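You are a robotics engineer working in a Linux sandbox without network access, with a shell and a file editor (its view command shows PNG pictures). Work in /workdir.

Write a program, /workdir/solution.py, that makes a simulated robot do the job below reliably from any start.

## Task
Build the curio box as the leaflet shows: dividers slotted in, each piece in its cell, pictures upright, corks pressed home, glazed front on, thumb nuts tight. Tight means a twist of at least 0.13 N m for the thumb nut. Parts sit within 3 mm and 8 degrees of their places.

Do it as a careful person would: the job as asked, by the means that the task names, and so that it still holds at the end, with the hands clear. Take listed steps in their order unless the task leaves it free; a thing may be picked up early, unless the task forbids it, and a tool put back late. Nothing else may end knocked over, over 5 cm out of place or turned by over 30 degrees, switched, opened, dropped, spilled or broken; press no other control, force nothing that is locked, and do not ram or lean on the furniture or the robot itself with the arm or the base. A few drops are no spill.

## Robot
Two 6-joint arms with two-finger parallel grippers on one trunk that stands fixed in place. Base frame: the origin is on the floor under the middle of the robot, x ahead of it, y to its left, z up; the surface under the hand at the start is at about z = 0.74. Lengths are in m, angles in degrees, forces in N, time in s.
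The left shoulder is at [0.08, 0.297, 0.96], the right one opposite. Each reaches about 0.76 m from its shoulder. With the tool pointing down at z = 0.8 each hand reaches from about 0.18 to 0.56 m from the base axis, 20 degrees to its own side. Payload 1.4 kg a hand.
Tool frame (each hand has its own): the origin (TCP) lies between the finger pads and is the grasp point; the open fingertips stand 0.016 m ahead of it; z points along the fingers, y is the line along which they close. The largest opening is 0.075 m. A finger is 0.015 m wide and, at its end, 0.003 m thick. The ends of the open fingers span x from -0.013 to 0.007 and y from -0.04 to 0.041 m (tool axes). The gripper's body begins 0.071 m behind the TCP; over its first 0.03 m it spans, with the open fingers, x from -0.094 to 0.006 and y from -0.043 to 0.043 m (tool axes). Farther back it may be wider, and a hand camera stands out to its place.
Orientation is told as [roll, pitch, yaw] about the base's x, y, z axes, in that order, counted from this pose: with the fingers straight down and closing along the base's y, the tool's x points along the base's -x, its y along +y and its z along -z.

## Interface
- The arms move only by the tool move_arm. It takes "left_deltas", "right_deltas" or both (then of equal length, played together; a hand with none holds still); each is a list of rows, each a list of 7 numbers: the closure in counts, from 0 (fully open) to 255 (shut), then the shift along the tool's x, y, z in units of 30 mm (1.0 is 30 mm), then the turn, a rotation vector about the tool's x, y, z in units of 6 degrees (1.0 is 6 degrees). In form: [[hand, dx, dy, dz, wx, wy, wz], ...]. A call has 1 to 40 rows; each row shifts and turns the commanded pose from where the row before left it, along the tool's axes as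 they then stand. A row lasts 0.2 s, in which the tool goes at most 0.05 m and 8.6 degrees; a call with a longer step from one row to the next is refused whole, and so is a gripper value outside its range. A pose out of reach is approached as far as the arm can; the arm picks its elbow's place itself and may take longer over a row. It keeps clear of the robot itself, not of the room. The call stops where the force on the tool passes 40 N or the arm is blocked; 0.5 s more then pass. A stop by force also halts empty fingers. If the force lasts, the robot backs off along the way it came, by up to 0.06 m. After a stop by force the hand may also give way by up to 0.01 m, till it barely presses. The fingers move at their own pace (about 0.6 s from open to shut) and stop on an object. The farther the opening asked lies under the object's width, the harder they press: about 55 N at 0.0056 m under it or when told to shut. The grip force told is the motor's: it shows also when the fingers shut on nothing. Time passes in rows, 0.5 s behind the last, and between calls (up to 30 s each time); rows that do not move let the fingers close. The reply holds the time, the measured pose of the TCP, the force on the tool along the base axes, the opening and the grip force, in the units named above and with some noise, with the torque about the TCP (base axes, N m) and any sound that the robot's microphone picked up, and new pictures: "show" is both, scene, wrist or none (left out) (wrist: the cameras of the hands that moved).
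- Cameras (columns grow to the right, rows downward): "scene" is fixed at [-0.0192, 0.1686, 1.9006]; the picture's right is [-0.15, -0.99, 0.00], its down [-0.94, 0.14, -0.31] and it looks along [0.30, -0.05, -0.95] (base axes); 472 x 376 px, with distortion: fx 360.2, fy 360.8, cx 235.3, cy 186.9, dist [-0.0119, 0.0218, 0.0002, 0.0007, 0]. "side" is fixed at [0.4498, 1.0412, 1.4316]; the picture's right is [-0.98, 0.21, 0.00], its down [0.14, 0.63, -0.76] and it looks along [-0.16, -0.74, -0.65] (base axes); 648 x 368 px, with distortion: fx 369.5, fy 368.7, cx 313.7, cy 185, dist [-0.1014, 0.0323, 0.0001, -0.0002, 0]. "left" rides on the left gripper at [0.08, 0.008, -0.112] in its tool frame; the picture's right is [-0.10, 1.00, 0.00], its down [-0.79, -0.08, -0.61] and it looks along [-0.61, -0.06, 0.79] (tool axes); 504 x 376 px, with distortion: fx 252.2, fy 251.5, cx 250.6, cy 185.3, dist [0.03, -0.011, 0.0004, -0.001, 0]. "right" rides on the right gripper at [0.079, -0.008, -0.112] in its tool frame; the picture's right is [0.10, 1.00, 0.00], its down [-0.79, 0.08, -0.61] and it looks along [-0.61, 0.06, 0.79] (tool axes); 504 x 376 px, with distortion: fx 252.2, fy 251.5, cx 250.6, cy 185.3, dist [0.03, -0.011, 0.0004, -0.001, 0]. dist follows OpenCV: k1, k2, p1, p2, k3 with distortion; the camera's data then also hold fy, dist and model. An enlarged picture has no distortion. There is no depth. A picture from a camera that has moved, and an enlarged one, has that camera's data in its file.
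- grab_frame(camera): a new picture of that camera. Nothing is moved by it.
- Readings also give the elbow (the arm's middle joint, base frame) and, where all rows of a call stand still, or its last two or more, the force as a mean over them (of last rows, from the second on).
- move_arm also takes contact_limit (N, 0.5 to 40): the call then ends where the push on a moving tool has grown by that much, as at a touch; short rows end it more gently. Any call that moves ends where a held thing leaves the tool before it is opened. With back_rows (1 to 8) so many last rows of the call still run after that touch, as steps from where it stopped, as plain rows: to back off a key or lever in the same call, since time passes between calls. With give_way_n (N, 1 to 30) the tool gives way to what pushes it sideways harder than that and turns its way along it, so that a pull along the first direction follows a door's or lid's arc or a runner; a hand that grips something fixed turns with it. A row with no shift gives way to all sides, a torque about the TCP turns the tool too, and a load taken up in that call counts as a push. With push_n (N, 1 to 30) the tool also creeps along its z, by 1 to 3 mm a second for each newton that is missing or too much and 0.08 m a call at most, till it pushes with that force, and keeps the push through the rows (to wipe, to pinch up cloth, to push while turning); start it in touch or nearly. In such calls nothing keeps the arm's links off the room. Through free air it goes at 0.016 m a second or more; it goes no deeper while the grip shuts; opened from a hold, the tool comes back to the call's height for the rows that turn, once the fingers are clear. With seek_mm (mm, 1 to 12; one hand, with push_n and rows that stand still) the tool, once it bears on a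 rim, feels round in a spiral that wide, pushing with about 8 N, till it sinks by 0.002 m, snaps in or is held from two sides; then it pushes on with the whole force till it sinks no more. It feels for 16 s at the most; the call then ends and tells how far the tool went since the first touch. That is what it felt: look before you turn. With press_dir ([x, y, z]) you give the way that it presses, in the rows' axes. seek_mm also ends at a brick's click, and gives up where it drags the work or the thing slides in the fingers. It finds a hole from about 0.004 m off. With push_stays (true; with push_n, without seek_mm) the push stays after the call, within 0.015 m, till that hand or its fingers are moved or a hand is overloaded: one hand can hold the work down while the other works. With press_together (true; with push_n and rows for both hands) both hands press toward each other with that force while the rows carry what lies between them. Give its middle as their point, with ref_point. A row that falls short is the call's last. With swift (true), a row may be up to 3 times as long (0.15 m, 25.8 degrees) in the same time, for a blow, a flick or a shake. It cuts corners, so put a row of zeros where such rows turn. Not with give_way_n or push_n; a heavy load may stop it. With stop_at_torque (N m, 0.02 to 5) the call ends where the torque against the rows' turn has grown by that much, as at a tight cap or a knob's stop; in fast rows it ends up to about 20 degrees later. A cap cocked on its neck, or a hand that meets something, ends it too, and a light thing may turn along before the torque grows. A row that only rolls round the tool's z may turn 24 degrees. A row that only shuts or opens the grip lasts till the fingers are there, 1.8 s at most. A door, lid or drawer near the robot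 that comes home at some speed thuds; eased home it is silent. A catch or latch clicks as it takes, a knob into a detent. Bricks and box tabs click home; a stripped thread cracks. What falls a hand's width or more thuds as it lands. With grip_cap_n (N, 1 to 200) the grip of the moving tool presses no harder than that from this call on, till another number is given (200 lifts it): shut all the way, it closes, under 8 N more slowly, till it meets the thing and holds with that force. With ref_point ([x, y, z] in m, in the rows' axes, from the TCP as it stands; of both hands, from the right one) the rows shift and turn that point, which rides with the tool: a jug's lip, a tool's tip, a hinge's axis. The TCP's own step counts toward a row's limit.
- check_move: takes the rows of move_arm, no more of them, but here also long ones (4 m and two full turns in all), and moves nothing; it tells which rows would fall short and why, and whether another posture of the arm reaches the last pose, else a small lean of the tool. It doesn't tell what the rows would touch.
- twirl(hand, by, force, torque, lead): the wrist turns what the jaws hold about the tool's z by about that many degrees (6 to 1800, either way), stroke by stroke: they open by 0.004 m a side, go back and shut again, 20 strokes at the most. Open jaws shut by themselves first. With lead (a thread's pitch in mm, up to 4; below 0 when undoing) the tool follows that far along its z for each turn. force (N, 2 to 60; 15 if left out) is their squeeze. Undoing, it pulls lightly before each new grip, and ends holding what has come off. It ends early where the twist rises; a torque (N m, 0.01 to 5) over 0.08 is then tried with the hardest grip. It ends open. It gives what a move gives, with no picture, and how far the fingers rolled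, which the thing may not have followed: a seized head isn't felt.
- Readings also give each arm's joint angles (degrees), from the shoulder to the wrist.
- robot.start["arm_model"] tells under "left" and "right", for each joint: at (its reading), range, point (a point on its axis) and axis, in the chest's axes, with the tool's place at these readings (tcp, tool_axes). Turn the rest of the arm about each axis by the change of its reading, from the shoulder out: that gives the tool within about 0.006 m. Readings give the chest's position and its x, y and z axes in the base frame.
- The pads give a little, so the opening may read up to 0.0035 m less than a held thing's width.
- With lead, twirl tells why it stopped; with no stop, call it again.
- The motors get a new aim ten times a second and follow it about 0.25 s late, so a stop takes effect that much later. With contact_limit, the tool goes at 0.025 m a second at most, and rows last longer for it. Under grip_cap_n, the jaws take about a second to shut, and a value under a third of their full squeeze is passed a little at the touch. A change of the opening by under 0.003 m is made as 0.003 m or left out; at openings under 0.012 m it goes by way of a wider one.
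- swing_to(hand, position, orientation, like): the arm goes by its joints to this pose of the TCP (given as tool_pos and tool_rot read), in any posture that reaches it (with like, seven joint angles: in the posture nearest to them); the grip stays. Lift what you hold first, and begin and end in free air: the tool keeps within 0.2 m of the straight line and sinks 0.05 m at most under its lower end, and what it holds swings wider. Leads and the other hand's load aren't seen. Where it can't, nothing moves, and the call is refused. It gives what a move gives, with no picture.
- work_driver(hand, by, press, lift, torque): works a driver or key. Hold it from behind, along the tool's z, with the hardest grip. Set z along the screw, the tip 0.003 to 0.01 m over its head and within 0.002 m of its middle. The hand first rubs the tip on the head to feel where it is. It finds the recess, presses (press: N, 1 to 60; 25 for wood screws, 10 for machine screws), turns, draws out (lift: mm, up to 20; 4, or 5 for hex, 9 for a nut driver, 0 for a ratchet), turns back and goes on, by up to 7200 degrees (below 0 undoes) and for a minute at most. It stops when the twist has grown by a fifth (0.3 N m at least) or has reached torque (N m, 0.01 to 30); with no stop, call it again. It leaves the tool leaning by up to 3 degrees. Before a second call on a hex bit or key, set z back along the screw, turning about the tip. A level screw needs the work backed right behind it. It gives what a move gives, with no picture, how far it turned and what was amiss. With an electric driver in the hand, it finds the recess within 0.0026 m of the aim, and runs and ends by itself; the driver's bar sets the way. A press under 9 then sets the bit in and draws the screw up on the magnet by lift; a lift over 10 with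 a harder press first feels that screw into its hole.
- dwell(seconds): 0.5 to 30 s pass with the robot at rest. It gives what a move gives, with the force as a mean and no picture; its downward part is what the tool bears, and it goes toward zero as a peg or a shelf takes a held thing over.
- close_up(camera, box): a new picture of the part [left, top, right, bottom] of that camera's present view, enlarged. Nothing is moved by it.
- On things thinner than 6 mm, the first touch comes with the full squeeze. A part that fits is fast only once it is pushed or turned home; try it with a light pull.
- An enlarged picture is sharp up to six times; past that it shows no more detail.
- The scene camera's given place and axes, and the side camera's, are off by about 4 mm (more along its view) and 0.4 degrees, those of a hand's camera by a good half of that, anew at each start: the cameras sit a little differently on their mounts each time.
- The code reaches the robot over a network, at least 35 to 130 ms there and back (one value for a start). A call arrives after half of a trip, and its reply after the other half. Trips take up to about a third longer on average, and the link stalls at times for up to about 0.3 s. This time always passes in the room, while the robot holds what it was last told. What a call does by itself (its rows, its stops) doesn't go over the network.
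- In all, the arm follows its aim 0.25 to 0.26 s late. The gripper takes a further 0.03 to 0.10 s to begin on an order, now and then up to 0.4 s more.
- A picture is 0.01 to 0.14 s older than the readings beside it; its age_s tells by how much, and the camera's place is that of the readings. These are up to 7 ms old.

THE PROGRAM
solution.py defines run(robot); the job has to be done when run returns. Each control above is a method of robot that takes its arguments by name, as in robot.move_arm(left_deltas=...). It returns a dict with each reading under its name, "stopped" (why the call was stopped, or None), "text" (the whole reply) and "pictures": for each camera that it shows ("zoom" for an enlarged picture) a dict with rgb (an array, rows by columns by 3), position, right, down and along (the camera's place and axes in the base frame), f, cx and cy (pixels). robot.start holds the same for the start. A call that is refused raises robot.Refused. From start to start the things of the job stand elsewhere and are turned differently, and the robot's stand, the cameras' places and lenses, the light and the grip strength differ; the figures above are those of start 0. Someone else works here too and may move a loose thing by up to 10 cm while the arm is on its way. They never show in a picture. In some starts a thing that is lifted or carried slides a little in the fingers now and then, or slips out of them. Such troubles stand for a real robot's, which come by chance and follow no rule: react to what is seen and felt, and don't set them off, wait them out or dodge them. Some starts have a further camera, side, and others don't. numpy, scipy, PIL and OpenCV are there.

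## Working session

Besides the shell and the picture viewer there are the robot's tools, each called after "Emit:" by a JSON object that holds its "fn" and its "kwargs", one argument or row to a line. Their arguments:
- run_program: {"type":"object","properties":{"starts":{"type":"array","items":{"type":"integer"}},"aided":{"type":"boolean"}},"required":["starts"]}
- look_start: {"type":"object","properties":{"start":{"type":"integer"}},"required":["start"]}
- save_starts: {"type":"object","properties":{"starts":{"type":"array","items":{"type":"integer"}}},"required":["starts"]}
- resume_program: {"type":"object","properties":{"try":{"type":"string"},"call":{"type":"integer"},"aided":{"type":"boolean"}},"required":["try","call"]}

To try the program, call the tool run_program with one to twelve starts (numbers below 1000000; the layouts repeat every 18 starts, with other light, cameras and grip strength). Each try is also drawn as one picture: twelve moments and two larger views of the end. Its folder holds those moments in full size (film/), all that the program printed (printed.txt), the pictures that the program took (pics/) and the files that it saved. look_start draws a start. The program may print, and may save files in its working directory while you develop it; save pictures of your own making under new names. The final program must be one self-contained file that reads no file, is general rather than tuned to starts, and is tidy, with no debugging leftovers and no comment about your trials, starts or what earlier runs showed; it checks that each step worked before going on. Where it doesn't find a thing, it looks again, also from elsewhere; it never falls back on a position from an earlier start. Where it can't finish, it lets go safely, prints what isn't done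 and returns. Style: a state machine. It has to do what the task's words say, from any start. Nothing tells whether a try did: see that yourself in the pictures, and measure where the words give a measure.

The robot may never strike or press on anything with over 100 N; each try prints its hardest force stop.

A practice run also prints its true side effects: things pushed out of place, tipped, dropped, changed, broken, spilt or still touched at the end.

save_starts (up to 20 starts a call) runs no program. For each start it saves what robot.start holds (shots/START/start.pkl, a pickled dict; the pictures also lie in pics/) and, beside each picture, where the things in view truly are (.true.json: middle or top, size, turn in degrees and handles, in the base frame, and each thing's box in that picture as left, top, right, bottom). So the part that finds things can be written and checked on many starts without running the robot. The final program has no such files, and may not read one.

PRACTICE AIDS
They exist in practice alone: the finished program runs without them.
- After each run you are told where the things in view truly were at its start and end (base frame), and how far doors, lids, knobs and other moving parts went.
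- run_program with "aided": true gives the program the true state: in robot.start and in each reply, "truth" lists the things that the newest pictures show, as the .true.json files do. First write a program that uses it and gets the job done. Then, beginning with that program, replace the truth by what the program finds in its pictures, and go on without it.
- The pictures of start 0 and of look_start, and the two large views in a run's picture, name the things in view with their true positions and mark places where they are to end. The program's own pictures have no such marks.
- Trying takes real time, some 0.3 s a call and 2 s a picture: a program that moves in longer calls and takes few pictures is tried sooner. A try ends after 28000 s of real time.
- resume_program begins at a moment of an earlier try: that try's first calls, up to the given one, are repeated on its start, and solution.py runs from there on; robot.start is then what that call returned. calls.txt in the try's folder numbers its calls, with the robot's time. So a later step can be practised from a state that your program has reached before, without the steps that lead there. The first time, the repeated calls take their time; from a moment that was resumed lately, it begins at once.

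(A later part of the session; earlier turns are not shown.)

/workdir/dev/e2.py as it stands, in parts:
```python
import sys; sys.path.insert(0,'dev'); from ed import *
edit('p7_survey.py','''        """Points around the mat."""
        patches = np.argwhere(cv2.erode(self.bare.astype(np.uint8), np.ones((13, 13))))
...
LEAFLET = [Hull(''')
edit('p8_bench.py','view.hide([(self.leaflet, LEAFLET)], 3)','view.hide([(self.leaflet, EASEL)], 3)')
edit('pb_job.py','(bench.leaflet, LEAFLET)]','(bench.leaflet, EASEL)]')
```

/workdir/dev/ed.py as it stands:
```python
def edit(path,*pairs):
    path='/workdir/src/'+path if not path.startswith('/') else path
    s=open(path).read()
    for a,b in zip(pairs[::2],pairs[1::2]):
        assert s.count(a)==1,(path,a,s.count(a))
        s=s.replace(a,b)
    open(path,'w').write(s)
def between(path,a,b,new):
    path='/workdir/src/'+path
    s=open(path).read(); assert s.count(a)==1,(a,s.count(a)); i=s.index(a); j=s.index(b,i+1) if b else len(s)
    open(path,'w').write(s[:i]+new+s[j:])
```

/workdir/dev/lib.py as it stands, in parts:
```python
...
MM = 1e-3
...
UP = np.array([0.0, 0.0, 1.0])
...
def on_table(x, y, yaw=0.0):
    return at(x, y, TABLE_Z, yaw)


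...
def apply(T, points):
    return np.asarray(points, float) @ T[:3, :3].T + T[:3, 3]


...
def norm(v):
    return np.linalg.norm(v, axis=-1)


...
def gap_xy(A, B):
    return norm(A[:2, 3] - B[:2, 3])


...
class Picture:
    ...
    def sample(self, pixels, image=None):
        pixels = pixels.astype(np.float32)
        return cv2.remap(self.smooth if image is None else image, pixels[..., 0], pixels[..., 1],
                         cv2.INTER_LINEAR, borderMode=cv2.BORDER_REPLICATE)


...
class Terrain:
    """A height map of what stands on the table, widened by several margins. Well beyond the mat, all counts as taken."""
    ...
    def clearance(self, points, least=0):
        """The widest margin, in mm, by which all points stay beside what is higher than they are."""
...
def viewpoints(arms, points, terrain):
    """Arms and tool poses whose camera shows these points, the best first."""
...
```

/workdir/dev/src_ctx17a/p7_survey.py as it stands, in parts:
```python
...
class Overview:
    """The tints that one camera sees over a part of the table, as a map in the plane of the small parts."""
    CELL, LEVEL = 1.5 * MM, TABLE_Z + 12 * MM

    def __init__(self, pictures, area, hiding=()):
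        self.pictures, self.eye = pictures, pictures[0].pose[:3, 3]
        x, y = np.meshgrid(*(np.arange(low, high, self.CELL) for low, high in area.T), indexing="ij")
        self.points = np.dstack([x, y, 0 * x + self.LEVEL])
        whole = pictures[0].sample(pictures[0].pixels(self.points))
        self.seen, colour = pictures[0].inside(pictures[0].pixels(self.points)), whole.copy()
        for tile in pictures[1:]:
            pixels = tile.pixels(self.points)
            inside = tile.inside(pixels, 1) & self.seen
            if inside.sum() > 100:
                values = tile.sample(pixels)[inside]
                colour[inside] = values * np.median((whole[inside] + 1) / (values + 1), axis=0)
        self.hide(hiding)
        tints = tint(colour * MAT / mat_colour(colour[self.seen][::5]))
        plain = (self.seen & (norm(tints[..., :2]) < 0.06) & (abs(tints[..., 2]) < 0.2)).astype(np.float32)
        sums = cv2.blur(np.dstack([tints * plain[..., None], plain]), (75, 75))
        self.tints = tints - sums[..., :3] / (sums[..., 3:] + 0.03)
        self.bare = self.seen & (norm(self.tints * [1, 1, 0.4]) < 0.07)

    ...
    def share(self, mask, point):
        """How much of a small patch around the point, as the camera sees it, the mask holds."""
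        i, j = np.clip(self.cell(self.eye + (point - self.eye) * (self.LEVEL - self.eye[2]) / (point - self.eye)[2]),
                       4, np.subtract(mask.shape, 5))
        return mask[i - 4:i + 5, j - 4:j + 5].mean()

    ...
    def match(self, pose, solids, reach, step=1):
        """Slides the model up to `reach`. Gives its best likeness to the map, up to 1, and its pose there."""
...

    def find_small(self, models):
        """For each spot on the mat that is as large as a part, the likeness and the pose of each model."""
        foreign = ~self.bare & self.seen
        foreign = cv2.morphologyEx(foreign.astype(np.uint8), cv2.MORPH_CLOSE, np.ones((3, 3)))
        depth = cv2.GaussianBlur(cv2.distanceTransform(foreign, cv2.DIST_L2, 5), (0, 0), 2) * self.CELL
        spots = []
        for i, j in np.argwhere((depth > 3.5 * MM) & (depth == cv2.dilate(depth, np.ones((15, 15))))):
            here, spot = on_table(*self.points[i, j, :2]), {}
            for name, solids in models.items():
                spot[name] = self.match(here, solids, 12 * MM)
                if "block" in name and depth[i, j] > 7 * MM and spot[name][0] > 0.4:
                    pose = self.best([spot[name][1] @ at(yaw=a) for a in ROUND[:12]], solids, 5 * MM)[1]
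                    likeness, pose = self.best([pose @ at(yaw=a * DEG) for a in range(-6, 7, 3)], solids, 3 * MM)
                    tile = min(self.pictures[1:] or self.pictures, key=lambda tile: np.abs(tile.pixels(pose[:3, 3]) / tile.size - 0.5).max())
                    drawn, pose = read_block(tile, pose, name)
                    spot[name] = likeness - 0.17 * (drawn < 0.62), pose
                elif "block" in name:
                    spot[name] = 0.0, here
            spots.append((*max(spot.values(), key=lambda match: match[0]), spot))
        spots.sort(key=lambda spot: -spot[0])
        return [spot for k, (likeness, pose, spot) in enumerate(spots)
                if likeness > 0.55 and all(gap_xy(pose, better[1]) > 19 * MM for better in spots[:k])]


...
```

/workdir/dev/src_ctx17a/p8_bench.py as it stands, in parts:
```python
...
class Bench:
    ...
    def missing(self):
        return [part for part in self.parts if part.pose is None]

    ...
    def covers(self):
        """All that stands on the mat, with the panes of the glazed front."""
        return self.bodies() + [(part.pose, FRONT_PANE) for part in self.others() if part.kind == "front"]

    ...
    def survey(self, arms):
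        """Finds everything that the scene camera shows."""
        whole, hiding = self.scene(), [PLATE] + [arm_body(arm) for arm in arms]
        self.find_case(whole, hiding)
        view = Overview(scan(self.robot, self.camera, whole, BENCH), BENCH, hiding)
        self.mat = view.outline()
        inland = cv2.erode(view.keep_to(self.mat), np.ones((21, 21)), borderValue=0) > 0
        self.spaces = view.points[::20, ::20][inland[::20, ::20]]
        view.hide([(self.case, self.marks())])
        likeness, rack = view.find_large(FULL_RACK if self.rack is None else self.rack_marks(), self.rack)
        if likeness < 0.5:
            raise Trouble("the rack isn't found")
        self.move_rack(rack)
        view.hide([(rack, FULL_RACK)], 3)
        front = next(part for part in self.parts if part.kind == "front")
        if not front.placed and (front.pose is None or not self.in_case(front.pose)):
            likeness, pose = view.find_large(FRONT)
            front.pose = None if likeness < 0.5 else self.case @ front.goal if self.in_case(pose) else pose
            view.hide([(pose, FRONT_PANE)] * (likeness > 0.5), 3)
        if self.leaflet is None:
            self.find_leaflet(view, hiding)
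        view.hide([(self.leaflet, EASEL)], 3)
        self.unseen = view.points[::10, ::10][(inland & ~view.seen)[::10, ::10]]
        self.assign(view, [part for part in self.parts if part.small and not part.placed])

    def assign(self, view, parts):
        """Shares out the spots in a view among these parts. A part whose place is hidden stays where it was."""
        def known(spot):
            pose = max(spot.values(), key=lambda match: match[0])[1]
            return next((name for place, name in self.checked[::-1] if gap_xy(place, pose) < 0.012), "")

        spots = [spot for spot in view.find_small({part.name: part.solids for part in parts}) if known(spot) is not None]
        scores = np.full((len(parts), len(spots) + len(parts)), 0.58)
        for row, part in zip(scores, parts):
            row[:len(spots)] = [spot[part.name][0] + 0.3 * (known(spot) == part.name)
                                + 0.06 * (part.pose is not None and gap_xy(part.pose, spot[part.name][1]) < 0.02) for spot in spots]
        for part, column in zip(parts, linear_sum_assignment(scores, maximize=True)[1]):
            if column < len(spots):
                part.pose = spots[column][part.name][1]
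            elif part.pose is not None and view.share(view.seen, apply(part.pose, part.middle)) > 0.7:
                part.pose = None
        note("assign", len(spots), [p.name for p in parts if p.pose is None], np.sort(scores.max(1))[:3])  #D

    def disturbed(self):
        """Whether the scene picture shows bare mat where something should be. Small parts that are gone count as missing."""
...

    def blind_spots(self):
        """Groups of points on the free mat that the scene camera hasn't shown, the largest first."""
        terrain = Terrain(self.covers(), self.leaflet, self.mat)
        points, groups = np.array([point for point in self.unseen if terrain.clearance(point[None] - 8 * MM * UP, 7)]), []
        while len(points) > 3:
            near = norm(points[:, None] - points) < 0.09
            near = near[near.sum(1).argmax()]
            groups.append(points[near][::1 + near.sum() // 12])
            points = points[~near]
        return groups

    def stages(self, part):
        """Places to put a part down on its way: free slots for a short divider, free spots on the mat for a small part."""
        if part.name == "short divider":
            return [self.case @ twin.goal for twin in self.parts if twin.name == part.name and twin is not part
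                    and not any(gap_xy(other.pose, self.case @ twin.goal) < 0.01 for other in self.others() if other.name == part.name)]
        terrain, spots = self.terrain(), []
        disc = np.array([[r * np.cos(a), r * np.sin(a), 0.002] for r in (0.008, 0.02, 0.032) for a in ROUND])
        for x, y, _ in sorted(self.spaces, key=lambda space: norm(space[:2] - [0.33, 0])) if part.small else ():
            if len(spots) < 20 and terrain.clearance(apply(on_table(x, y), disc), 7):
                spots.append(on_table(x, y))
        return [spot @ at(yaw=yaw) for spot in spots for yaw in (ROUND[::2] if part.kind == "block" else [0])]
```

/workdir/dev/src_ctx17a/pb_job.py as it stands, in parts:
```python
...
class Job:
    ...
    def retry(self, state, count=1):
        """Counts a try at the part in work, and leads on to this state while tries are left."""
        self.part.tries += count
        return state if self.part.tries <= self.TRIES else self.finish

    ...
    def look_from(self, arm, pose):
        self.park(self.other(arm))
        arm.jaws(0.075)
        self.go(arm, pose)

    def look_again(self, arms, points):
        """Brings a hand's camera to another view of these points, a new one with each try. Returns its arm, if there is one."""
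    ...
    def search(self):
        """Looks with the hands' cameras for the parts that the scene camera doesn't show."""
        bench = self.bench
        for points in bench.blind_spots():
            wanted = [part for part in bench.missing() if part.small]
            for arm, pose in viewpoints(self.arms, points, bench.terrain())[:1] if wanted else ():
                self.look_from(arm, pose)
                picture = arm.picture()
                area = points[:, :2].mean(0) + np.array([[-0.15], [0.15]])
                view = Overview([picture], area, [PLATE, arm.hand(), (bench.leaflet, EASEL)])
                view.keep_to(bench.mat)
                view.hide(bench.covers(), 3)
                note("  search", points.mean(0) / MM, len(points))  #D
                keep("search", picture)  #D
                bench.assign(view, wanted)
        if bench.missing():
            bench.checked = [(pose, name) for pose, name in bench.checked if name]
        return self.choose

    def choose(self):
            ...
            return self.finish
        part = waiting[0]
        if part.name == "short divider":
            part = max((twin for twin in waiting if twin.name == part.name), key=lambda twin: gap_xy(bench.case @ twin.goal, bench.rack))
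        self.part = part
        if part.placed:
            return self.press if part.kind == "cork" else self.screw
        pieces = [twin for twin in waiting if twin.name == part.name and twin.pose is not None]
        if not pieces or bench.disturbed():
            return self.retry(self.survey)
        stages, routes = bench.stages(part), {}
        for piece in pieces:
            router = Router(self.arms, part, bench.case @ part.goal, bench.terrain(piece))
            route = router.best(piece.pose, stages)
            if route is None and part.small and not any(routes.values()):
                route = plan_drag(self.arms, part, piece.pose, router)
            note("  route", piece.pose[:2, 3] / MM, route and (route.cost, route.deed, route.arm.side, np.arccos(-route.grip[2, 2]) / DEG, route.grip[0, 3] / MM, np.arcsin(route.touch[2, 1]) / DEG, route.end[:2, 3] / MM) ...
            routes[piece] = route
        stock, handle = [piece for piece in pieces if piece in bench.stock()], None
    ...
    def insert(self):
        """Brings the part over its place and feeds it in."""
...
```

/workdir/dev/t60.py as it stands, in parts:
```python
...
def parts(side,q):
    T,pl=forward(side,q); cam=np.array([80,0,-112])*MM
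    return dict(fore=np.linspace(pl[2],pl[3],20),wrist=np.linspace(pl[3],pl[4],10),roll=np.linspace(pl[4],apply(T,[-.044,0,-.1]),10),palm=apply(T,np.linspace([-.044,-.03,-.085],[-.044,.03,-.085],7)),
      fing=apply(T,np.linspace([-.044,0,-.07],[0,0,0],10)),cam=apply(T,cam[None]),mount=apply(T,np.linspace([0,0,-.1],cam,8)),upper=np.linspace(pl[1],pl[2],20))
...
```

```bash
cd /workdir && python3 - <<'EOF'
import sys; sys.path.insert(0,'dev')
from ed import *
edit('p7_survey.py',
'''    """The tints that one camera sees over a part of the table, as a map in the plane of the small parts."""
''','''    """The tints that one camera sees over a part of the table, as a map in the plane of the small parts.
    The pictures after the first are close-ups, which count where they show no glare."""
''',
"""            inside = tile.inside(pixels, 1) & self.seen
            if inside.sum() > 100:
                values = tile.sample(pixels)[inside]
                colour[inside] = values * np.median((whole[inside] + 1) / (values + 1), axis=0)
""","""            values = tile.sample(pixels)
            inside = tile.inside(pixels, 1) & self.seen & (values[..., :2].min(-1) < 235)
            if inside.sum() > 100:
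                colour[inside] = values[inside] * np.median((whole[inside] + 1) / (values[inside] + 1), axis=0)
""",
"""    def find_small(self, models):
        \"\"\"For each spot on the mat that is as large as a part, the likeness and the pose of each model.\"\"\"
        foreign = ~self.bare & self.seen
        foreign = cv2.morphologyEx(foreign.astype(np.uint8), cv2.MORPH_CLOSE, np.ones((3, 3)))
        depth = cv2.GaussianBlur(cv2.distanceTransform(foreign, cv2.DIST_L2, 5), (0, 0), 2) * self.CELL
        spots = []
        for i, j in np.argwhere((depth > 3.5 * MM) & (depth == cv2.dilate(depth, np.ones((15, 15))))):
            here, spot = on_table(*self.points[i, j, :2]), {}
            for name, solids in models.items():
                spot[name] = self.match(here, solids, 12 * MM)
                if "block" in name and depth[i, j] > 7 * MM and spot[name][0] > 0.4:
""","""    def blobs(self):
        \"\"\"The middles and radii of the patches that differ from the mat. By their hue alone, they stand out from shadows too.\"\"\"
        found = []
        for foreign in (~self.bare, norm(self.tints[..., :2]) > 0.1):
            foreign = cv2.morphologyEx((foreign & self.seen).astype(np.uint8), cv2.MORPH_CLOSE, np.ones((3, 3)))
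            depth = cv2.GaussianBlur(cv2.distanceTransform(foreign, cv2.DIST_L2, 5), (0, 0), 2) * self.CELL
            for i, j in np.argwhere((depth > 3.5 * MM) & (depth == cv2.dilate(depth, np.ones((15, 15))))):
                here = on_table(*self.points[i, j, :2])
                if all(gap_xy(here, other) > 8 * MM for other, _ in found):
                    found.append((here, depth[i, j]))
        return found

    def find_small(self, models):
        \"\"\"For each spot on the mat that is as large as a part, the likeness and the pose of each model.\"\"\"
        spots = []
        for here, radius in self.blobs():
            spot = {}
            for name, solids in models.items():
                spot[name] = self.match(here, solids, 12 * MM)
                if "block" in name and radius > 7 * MM and spot[name][0] > 0.4:
""")
edit('p8_bench.py',
"""        self.unseen = view.points[::10, ::10][(inland & ~view.seen)[::10, ::10]]
""","""        self.unseen = view.points[::10, ::10][(inland & ~(view.seen & view.bare))[::10, ::10]]
""",
'''among these parts. A part whose place is hidden stays where it was."""''','''among these parts. One that gets none stays where it was, unless that place is bare or taken."""''',
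"""        for part, column in zip(parts, linear_sum_assignment(scores, maximize=True)[1]):
            if column < len(spots):
                part.pose = spots[column][part.name][1]
            elif part.pose is not None and view.share(view.seen, apply(part.pose, part.middle)) > 0.7:
                part.pose = None
""","""        columns = linear_sum_assignment(scores, maximize=True)[1]
        poses = {part: spots[column][part.name][1] for part, column in zip(parts, columns) if column < len(spots)}
        for part in parts:
            if part in poses:
                part.pose = poses[part]
            elif part.pose is not None and (view.share(view.seen & view.bare, apply(part.pose, part.middle)) > 0.5
                                            or any(gap_xy(part.pose, pose) < 0.02 for pose in poses.values())):
                part.pose = None
""")
between('p8_bench.py','    def blind_spots(self):','    def stages(self, part):','''    def hiding_places(self):
        """Groups of points on the free mat, the largest first: those that the scene camera hasn't shown bare, then all."""
        terrain = Terrain(self.covers(), self.leaflet, self.mat)
        for points in (self.unseen, self.spaces):
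            points = points[[terrain.clearance(point[None] - 8 * MM * UP, 7) > 0 for point in points]]
            while len(points):
                near = norm(points[:, None] - points) < 0.09
                near = near[near.sum(1).argmax()]
                yield points[near][::1 + near.sum() // 12]
                points = points[~near]

''')
edit('pb_job.py',
"""        for points in bench.blind_spots():
            wanted = [part for part in bench.missing() if part.small]
            for arm, pose in viewpoints(self.arms, points, bench.terrain())[:1] if wanted else ():
                self.look_from(arm, pose)
                picture = arm.picture()
""","""        for points in bench.hiding_places():
            wanted = [part for part in bench.missing() if part.small]
            if not wanted:
                break
            arm = self.look_again(self.arms, points)
            if arm:
                picture = arm.picture()
""",
"""        if not pieces or bench.disturbed():
            return self.retry(self.survey)
""","""        if not pieces or bench.disturbed():
            return self.retry(self.survey, 1 if pieces else 4)
""")
EOF
grep -n "def look_from" -A22 src/pb_job.py; grep -n "look_from" src/*.py
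```

```text
102:    def look_from(self, arm, pose):
103-        self.park(self.other(arm))
104-        arm.jaws(0.075)
105-        self.go(arm, pose)
106-
107-    def look_again(self, arms, points):
108-        """Brings a hand's camera to another view of these points, a new one with each try. Returns its arm, if there is one."""
109-        options = viewpoints(arms, points, self.bench.terrain(self.part))[:12]
110-        if not options:
111-            return None
112-        arm, pose = options[5 * self.part.tries % len(options)]
113-        self.look_from(arm, pose)
114-        return arm
115-
116-    def hover(self):
117-        route = self.route
118-        self.park(self.other(route.arm))
119-        route.arm.jaws(0 if route.deed == "drag" else self.part.opening(route.touch), grip_cap_n=200)
120-        self.go(route.arm, raised(self.part.pose @ route.touch, 0.07 if route.deed == "drag" else HOVER))
121-
122-    def take_hold(self):
123-        """Comes down on the part and shuts the jaws on it."""
124-        part, route, arm = self.part, self.route, self.route.arm
src/pb_job.py:102:    def look_from(self, arm, pose):
src/pb_job.py:113:        self.look_from(arm, pose)
```

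```bash
cd /workdir && cat dev/config.json && ls src dev && wc -l src/*.py && cat dev/build.sh
```

```text
{"max": 120}
dev:
__pycache__
ak.py
b.sh
base.py
build.sh
cals.pkl
case18.pkl
casem.py
ck_cork.pkl
ck_front.pkl
ck_nut0.pkl
ck_nut25.pkl
ck_nuts.pkl
ck_twirl.pkl
config.json
det.pkl
e1.py
e2.py
ed.py
faces.pkl
hooks.py
kin.py
kin_obs.pkl
leaf_r.pkl
leaf_s.pkl
lib.py
names.py
obs11.pkl
pinch.py
plot.py
probe_plate.py
replay.py
sab1.py
sheet.py
show.py
sim.py
src_ctx16a
src_ctx17a
stat.py
t1.py
t10.py
t100.py
t101.py
t102.py
t103.py
t104.py
t105.py
t106.py
t107.py
t108.py
t109.py
t11.py
t110.py
t111.py
t112.py
t113.py
t12.py
t13.py
t14.py
t15.py
t16.py
t17.py
t18.py
t19.py
t2.py
t20.py
t21.py
t22.py
t23.py
t24.py
t25.py
t26.py
t27.py
t28.py
t29.py
t3.py
t30.py
t31.py
t32.py
t33.py
t34.py
t35.py
t36.py
t37.py
t38.py
t39.py
t4.py
t40.py
t41.py
t42.py
t43.py
t44.py
t45.py
t46.py
t47.py
t48.py
t49.py
t5.py
t50.py
t51.py
t52.py
t53.py
t54.py
t55.py
t56.py
t57.py
t58.py
t59.py
t6.py
t60.py
t61.py
t62.py
t63.py
t64.py
t65.py
t66.py
t67.py
t68.py
t69.py
t7.py
t70.py
t71.py
t72.py
t73.py
t74.py
t75.py
t76.py
t77.py
t78.py
t79.py
t8.py
t80.py
t81.py
t82.py
t83.py
t84.py
t85.py
t86.py
t87.py
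t88.py
t89.py
t9.py
t90.py
t91.py
t92.py
t93.py
t94.py
t95.py
t96.py
t97.py
t98.py
t99.py
td.py
tools.py
tr.py
vis.py
x1.py
x2.py

src:
p1_geometry.py
p2_vision.py
p3_models.py
p4_arm.py
p5_space.py
p6_parts.py
p7_survey.py
p8_bench.py
p9_insert.py
pa_fasten.py
pb_job.py
   191 src/p1_geometry.py
   326 src/p2_vision.py
   113 src/p3_models.py
   257 src/p4_arm.py
   132 src/p5_space.py
   253 src/p6_parts.py
   196 src/p7_survey.py
   321 src/p8_bench.py
   200 src/p9_insert.py
    95 src/pa_fasten.py
   486 src/pb_job.py
  2570 total
#!/bin/bash
cd /workdir; cat src/p*.py dev/hooks.py > dev/lib.py
cat dev/lib.py "$@" > solution.py
python3 -m py_compile solution.py
```

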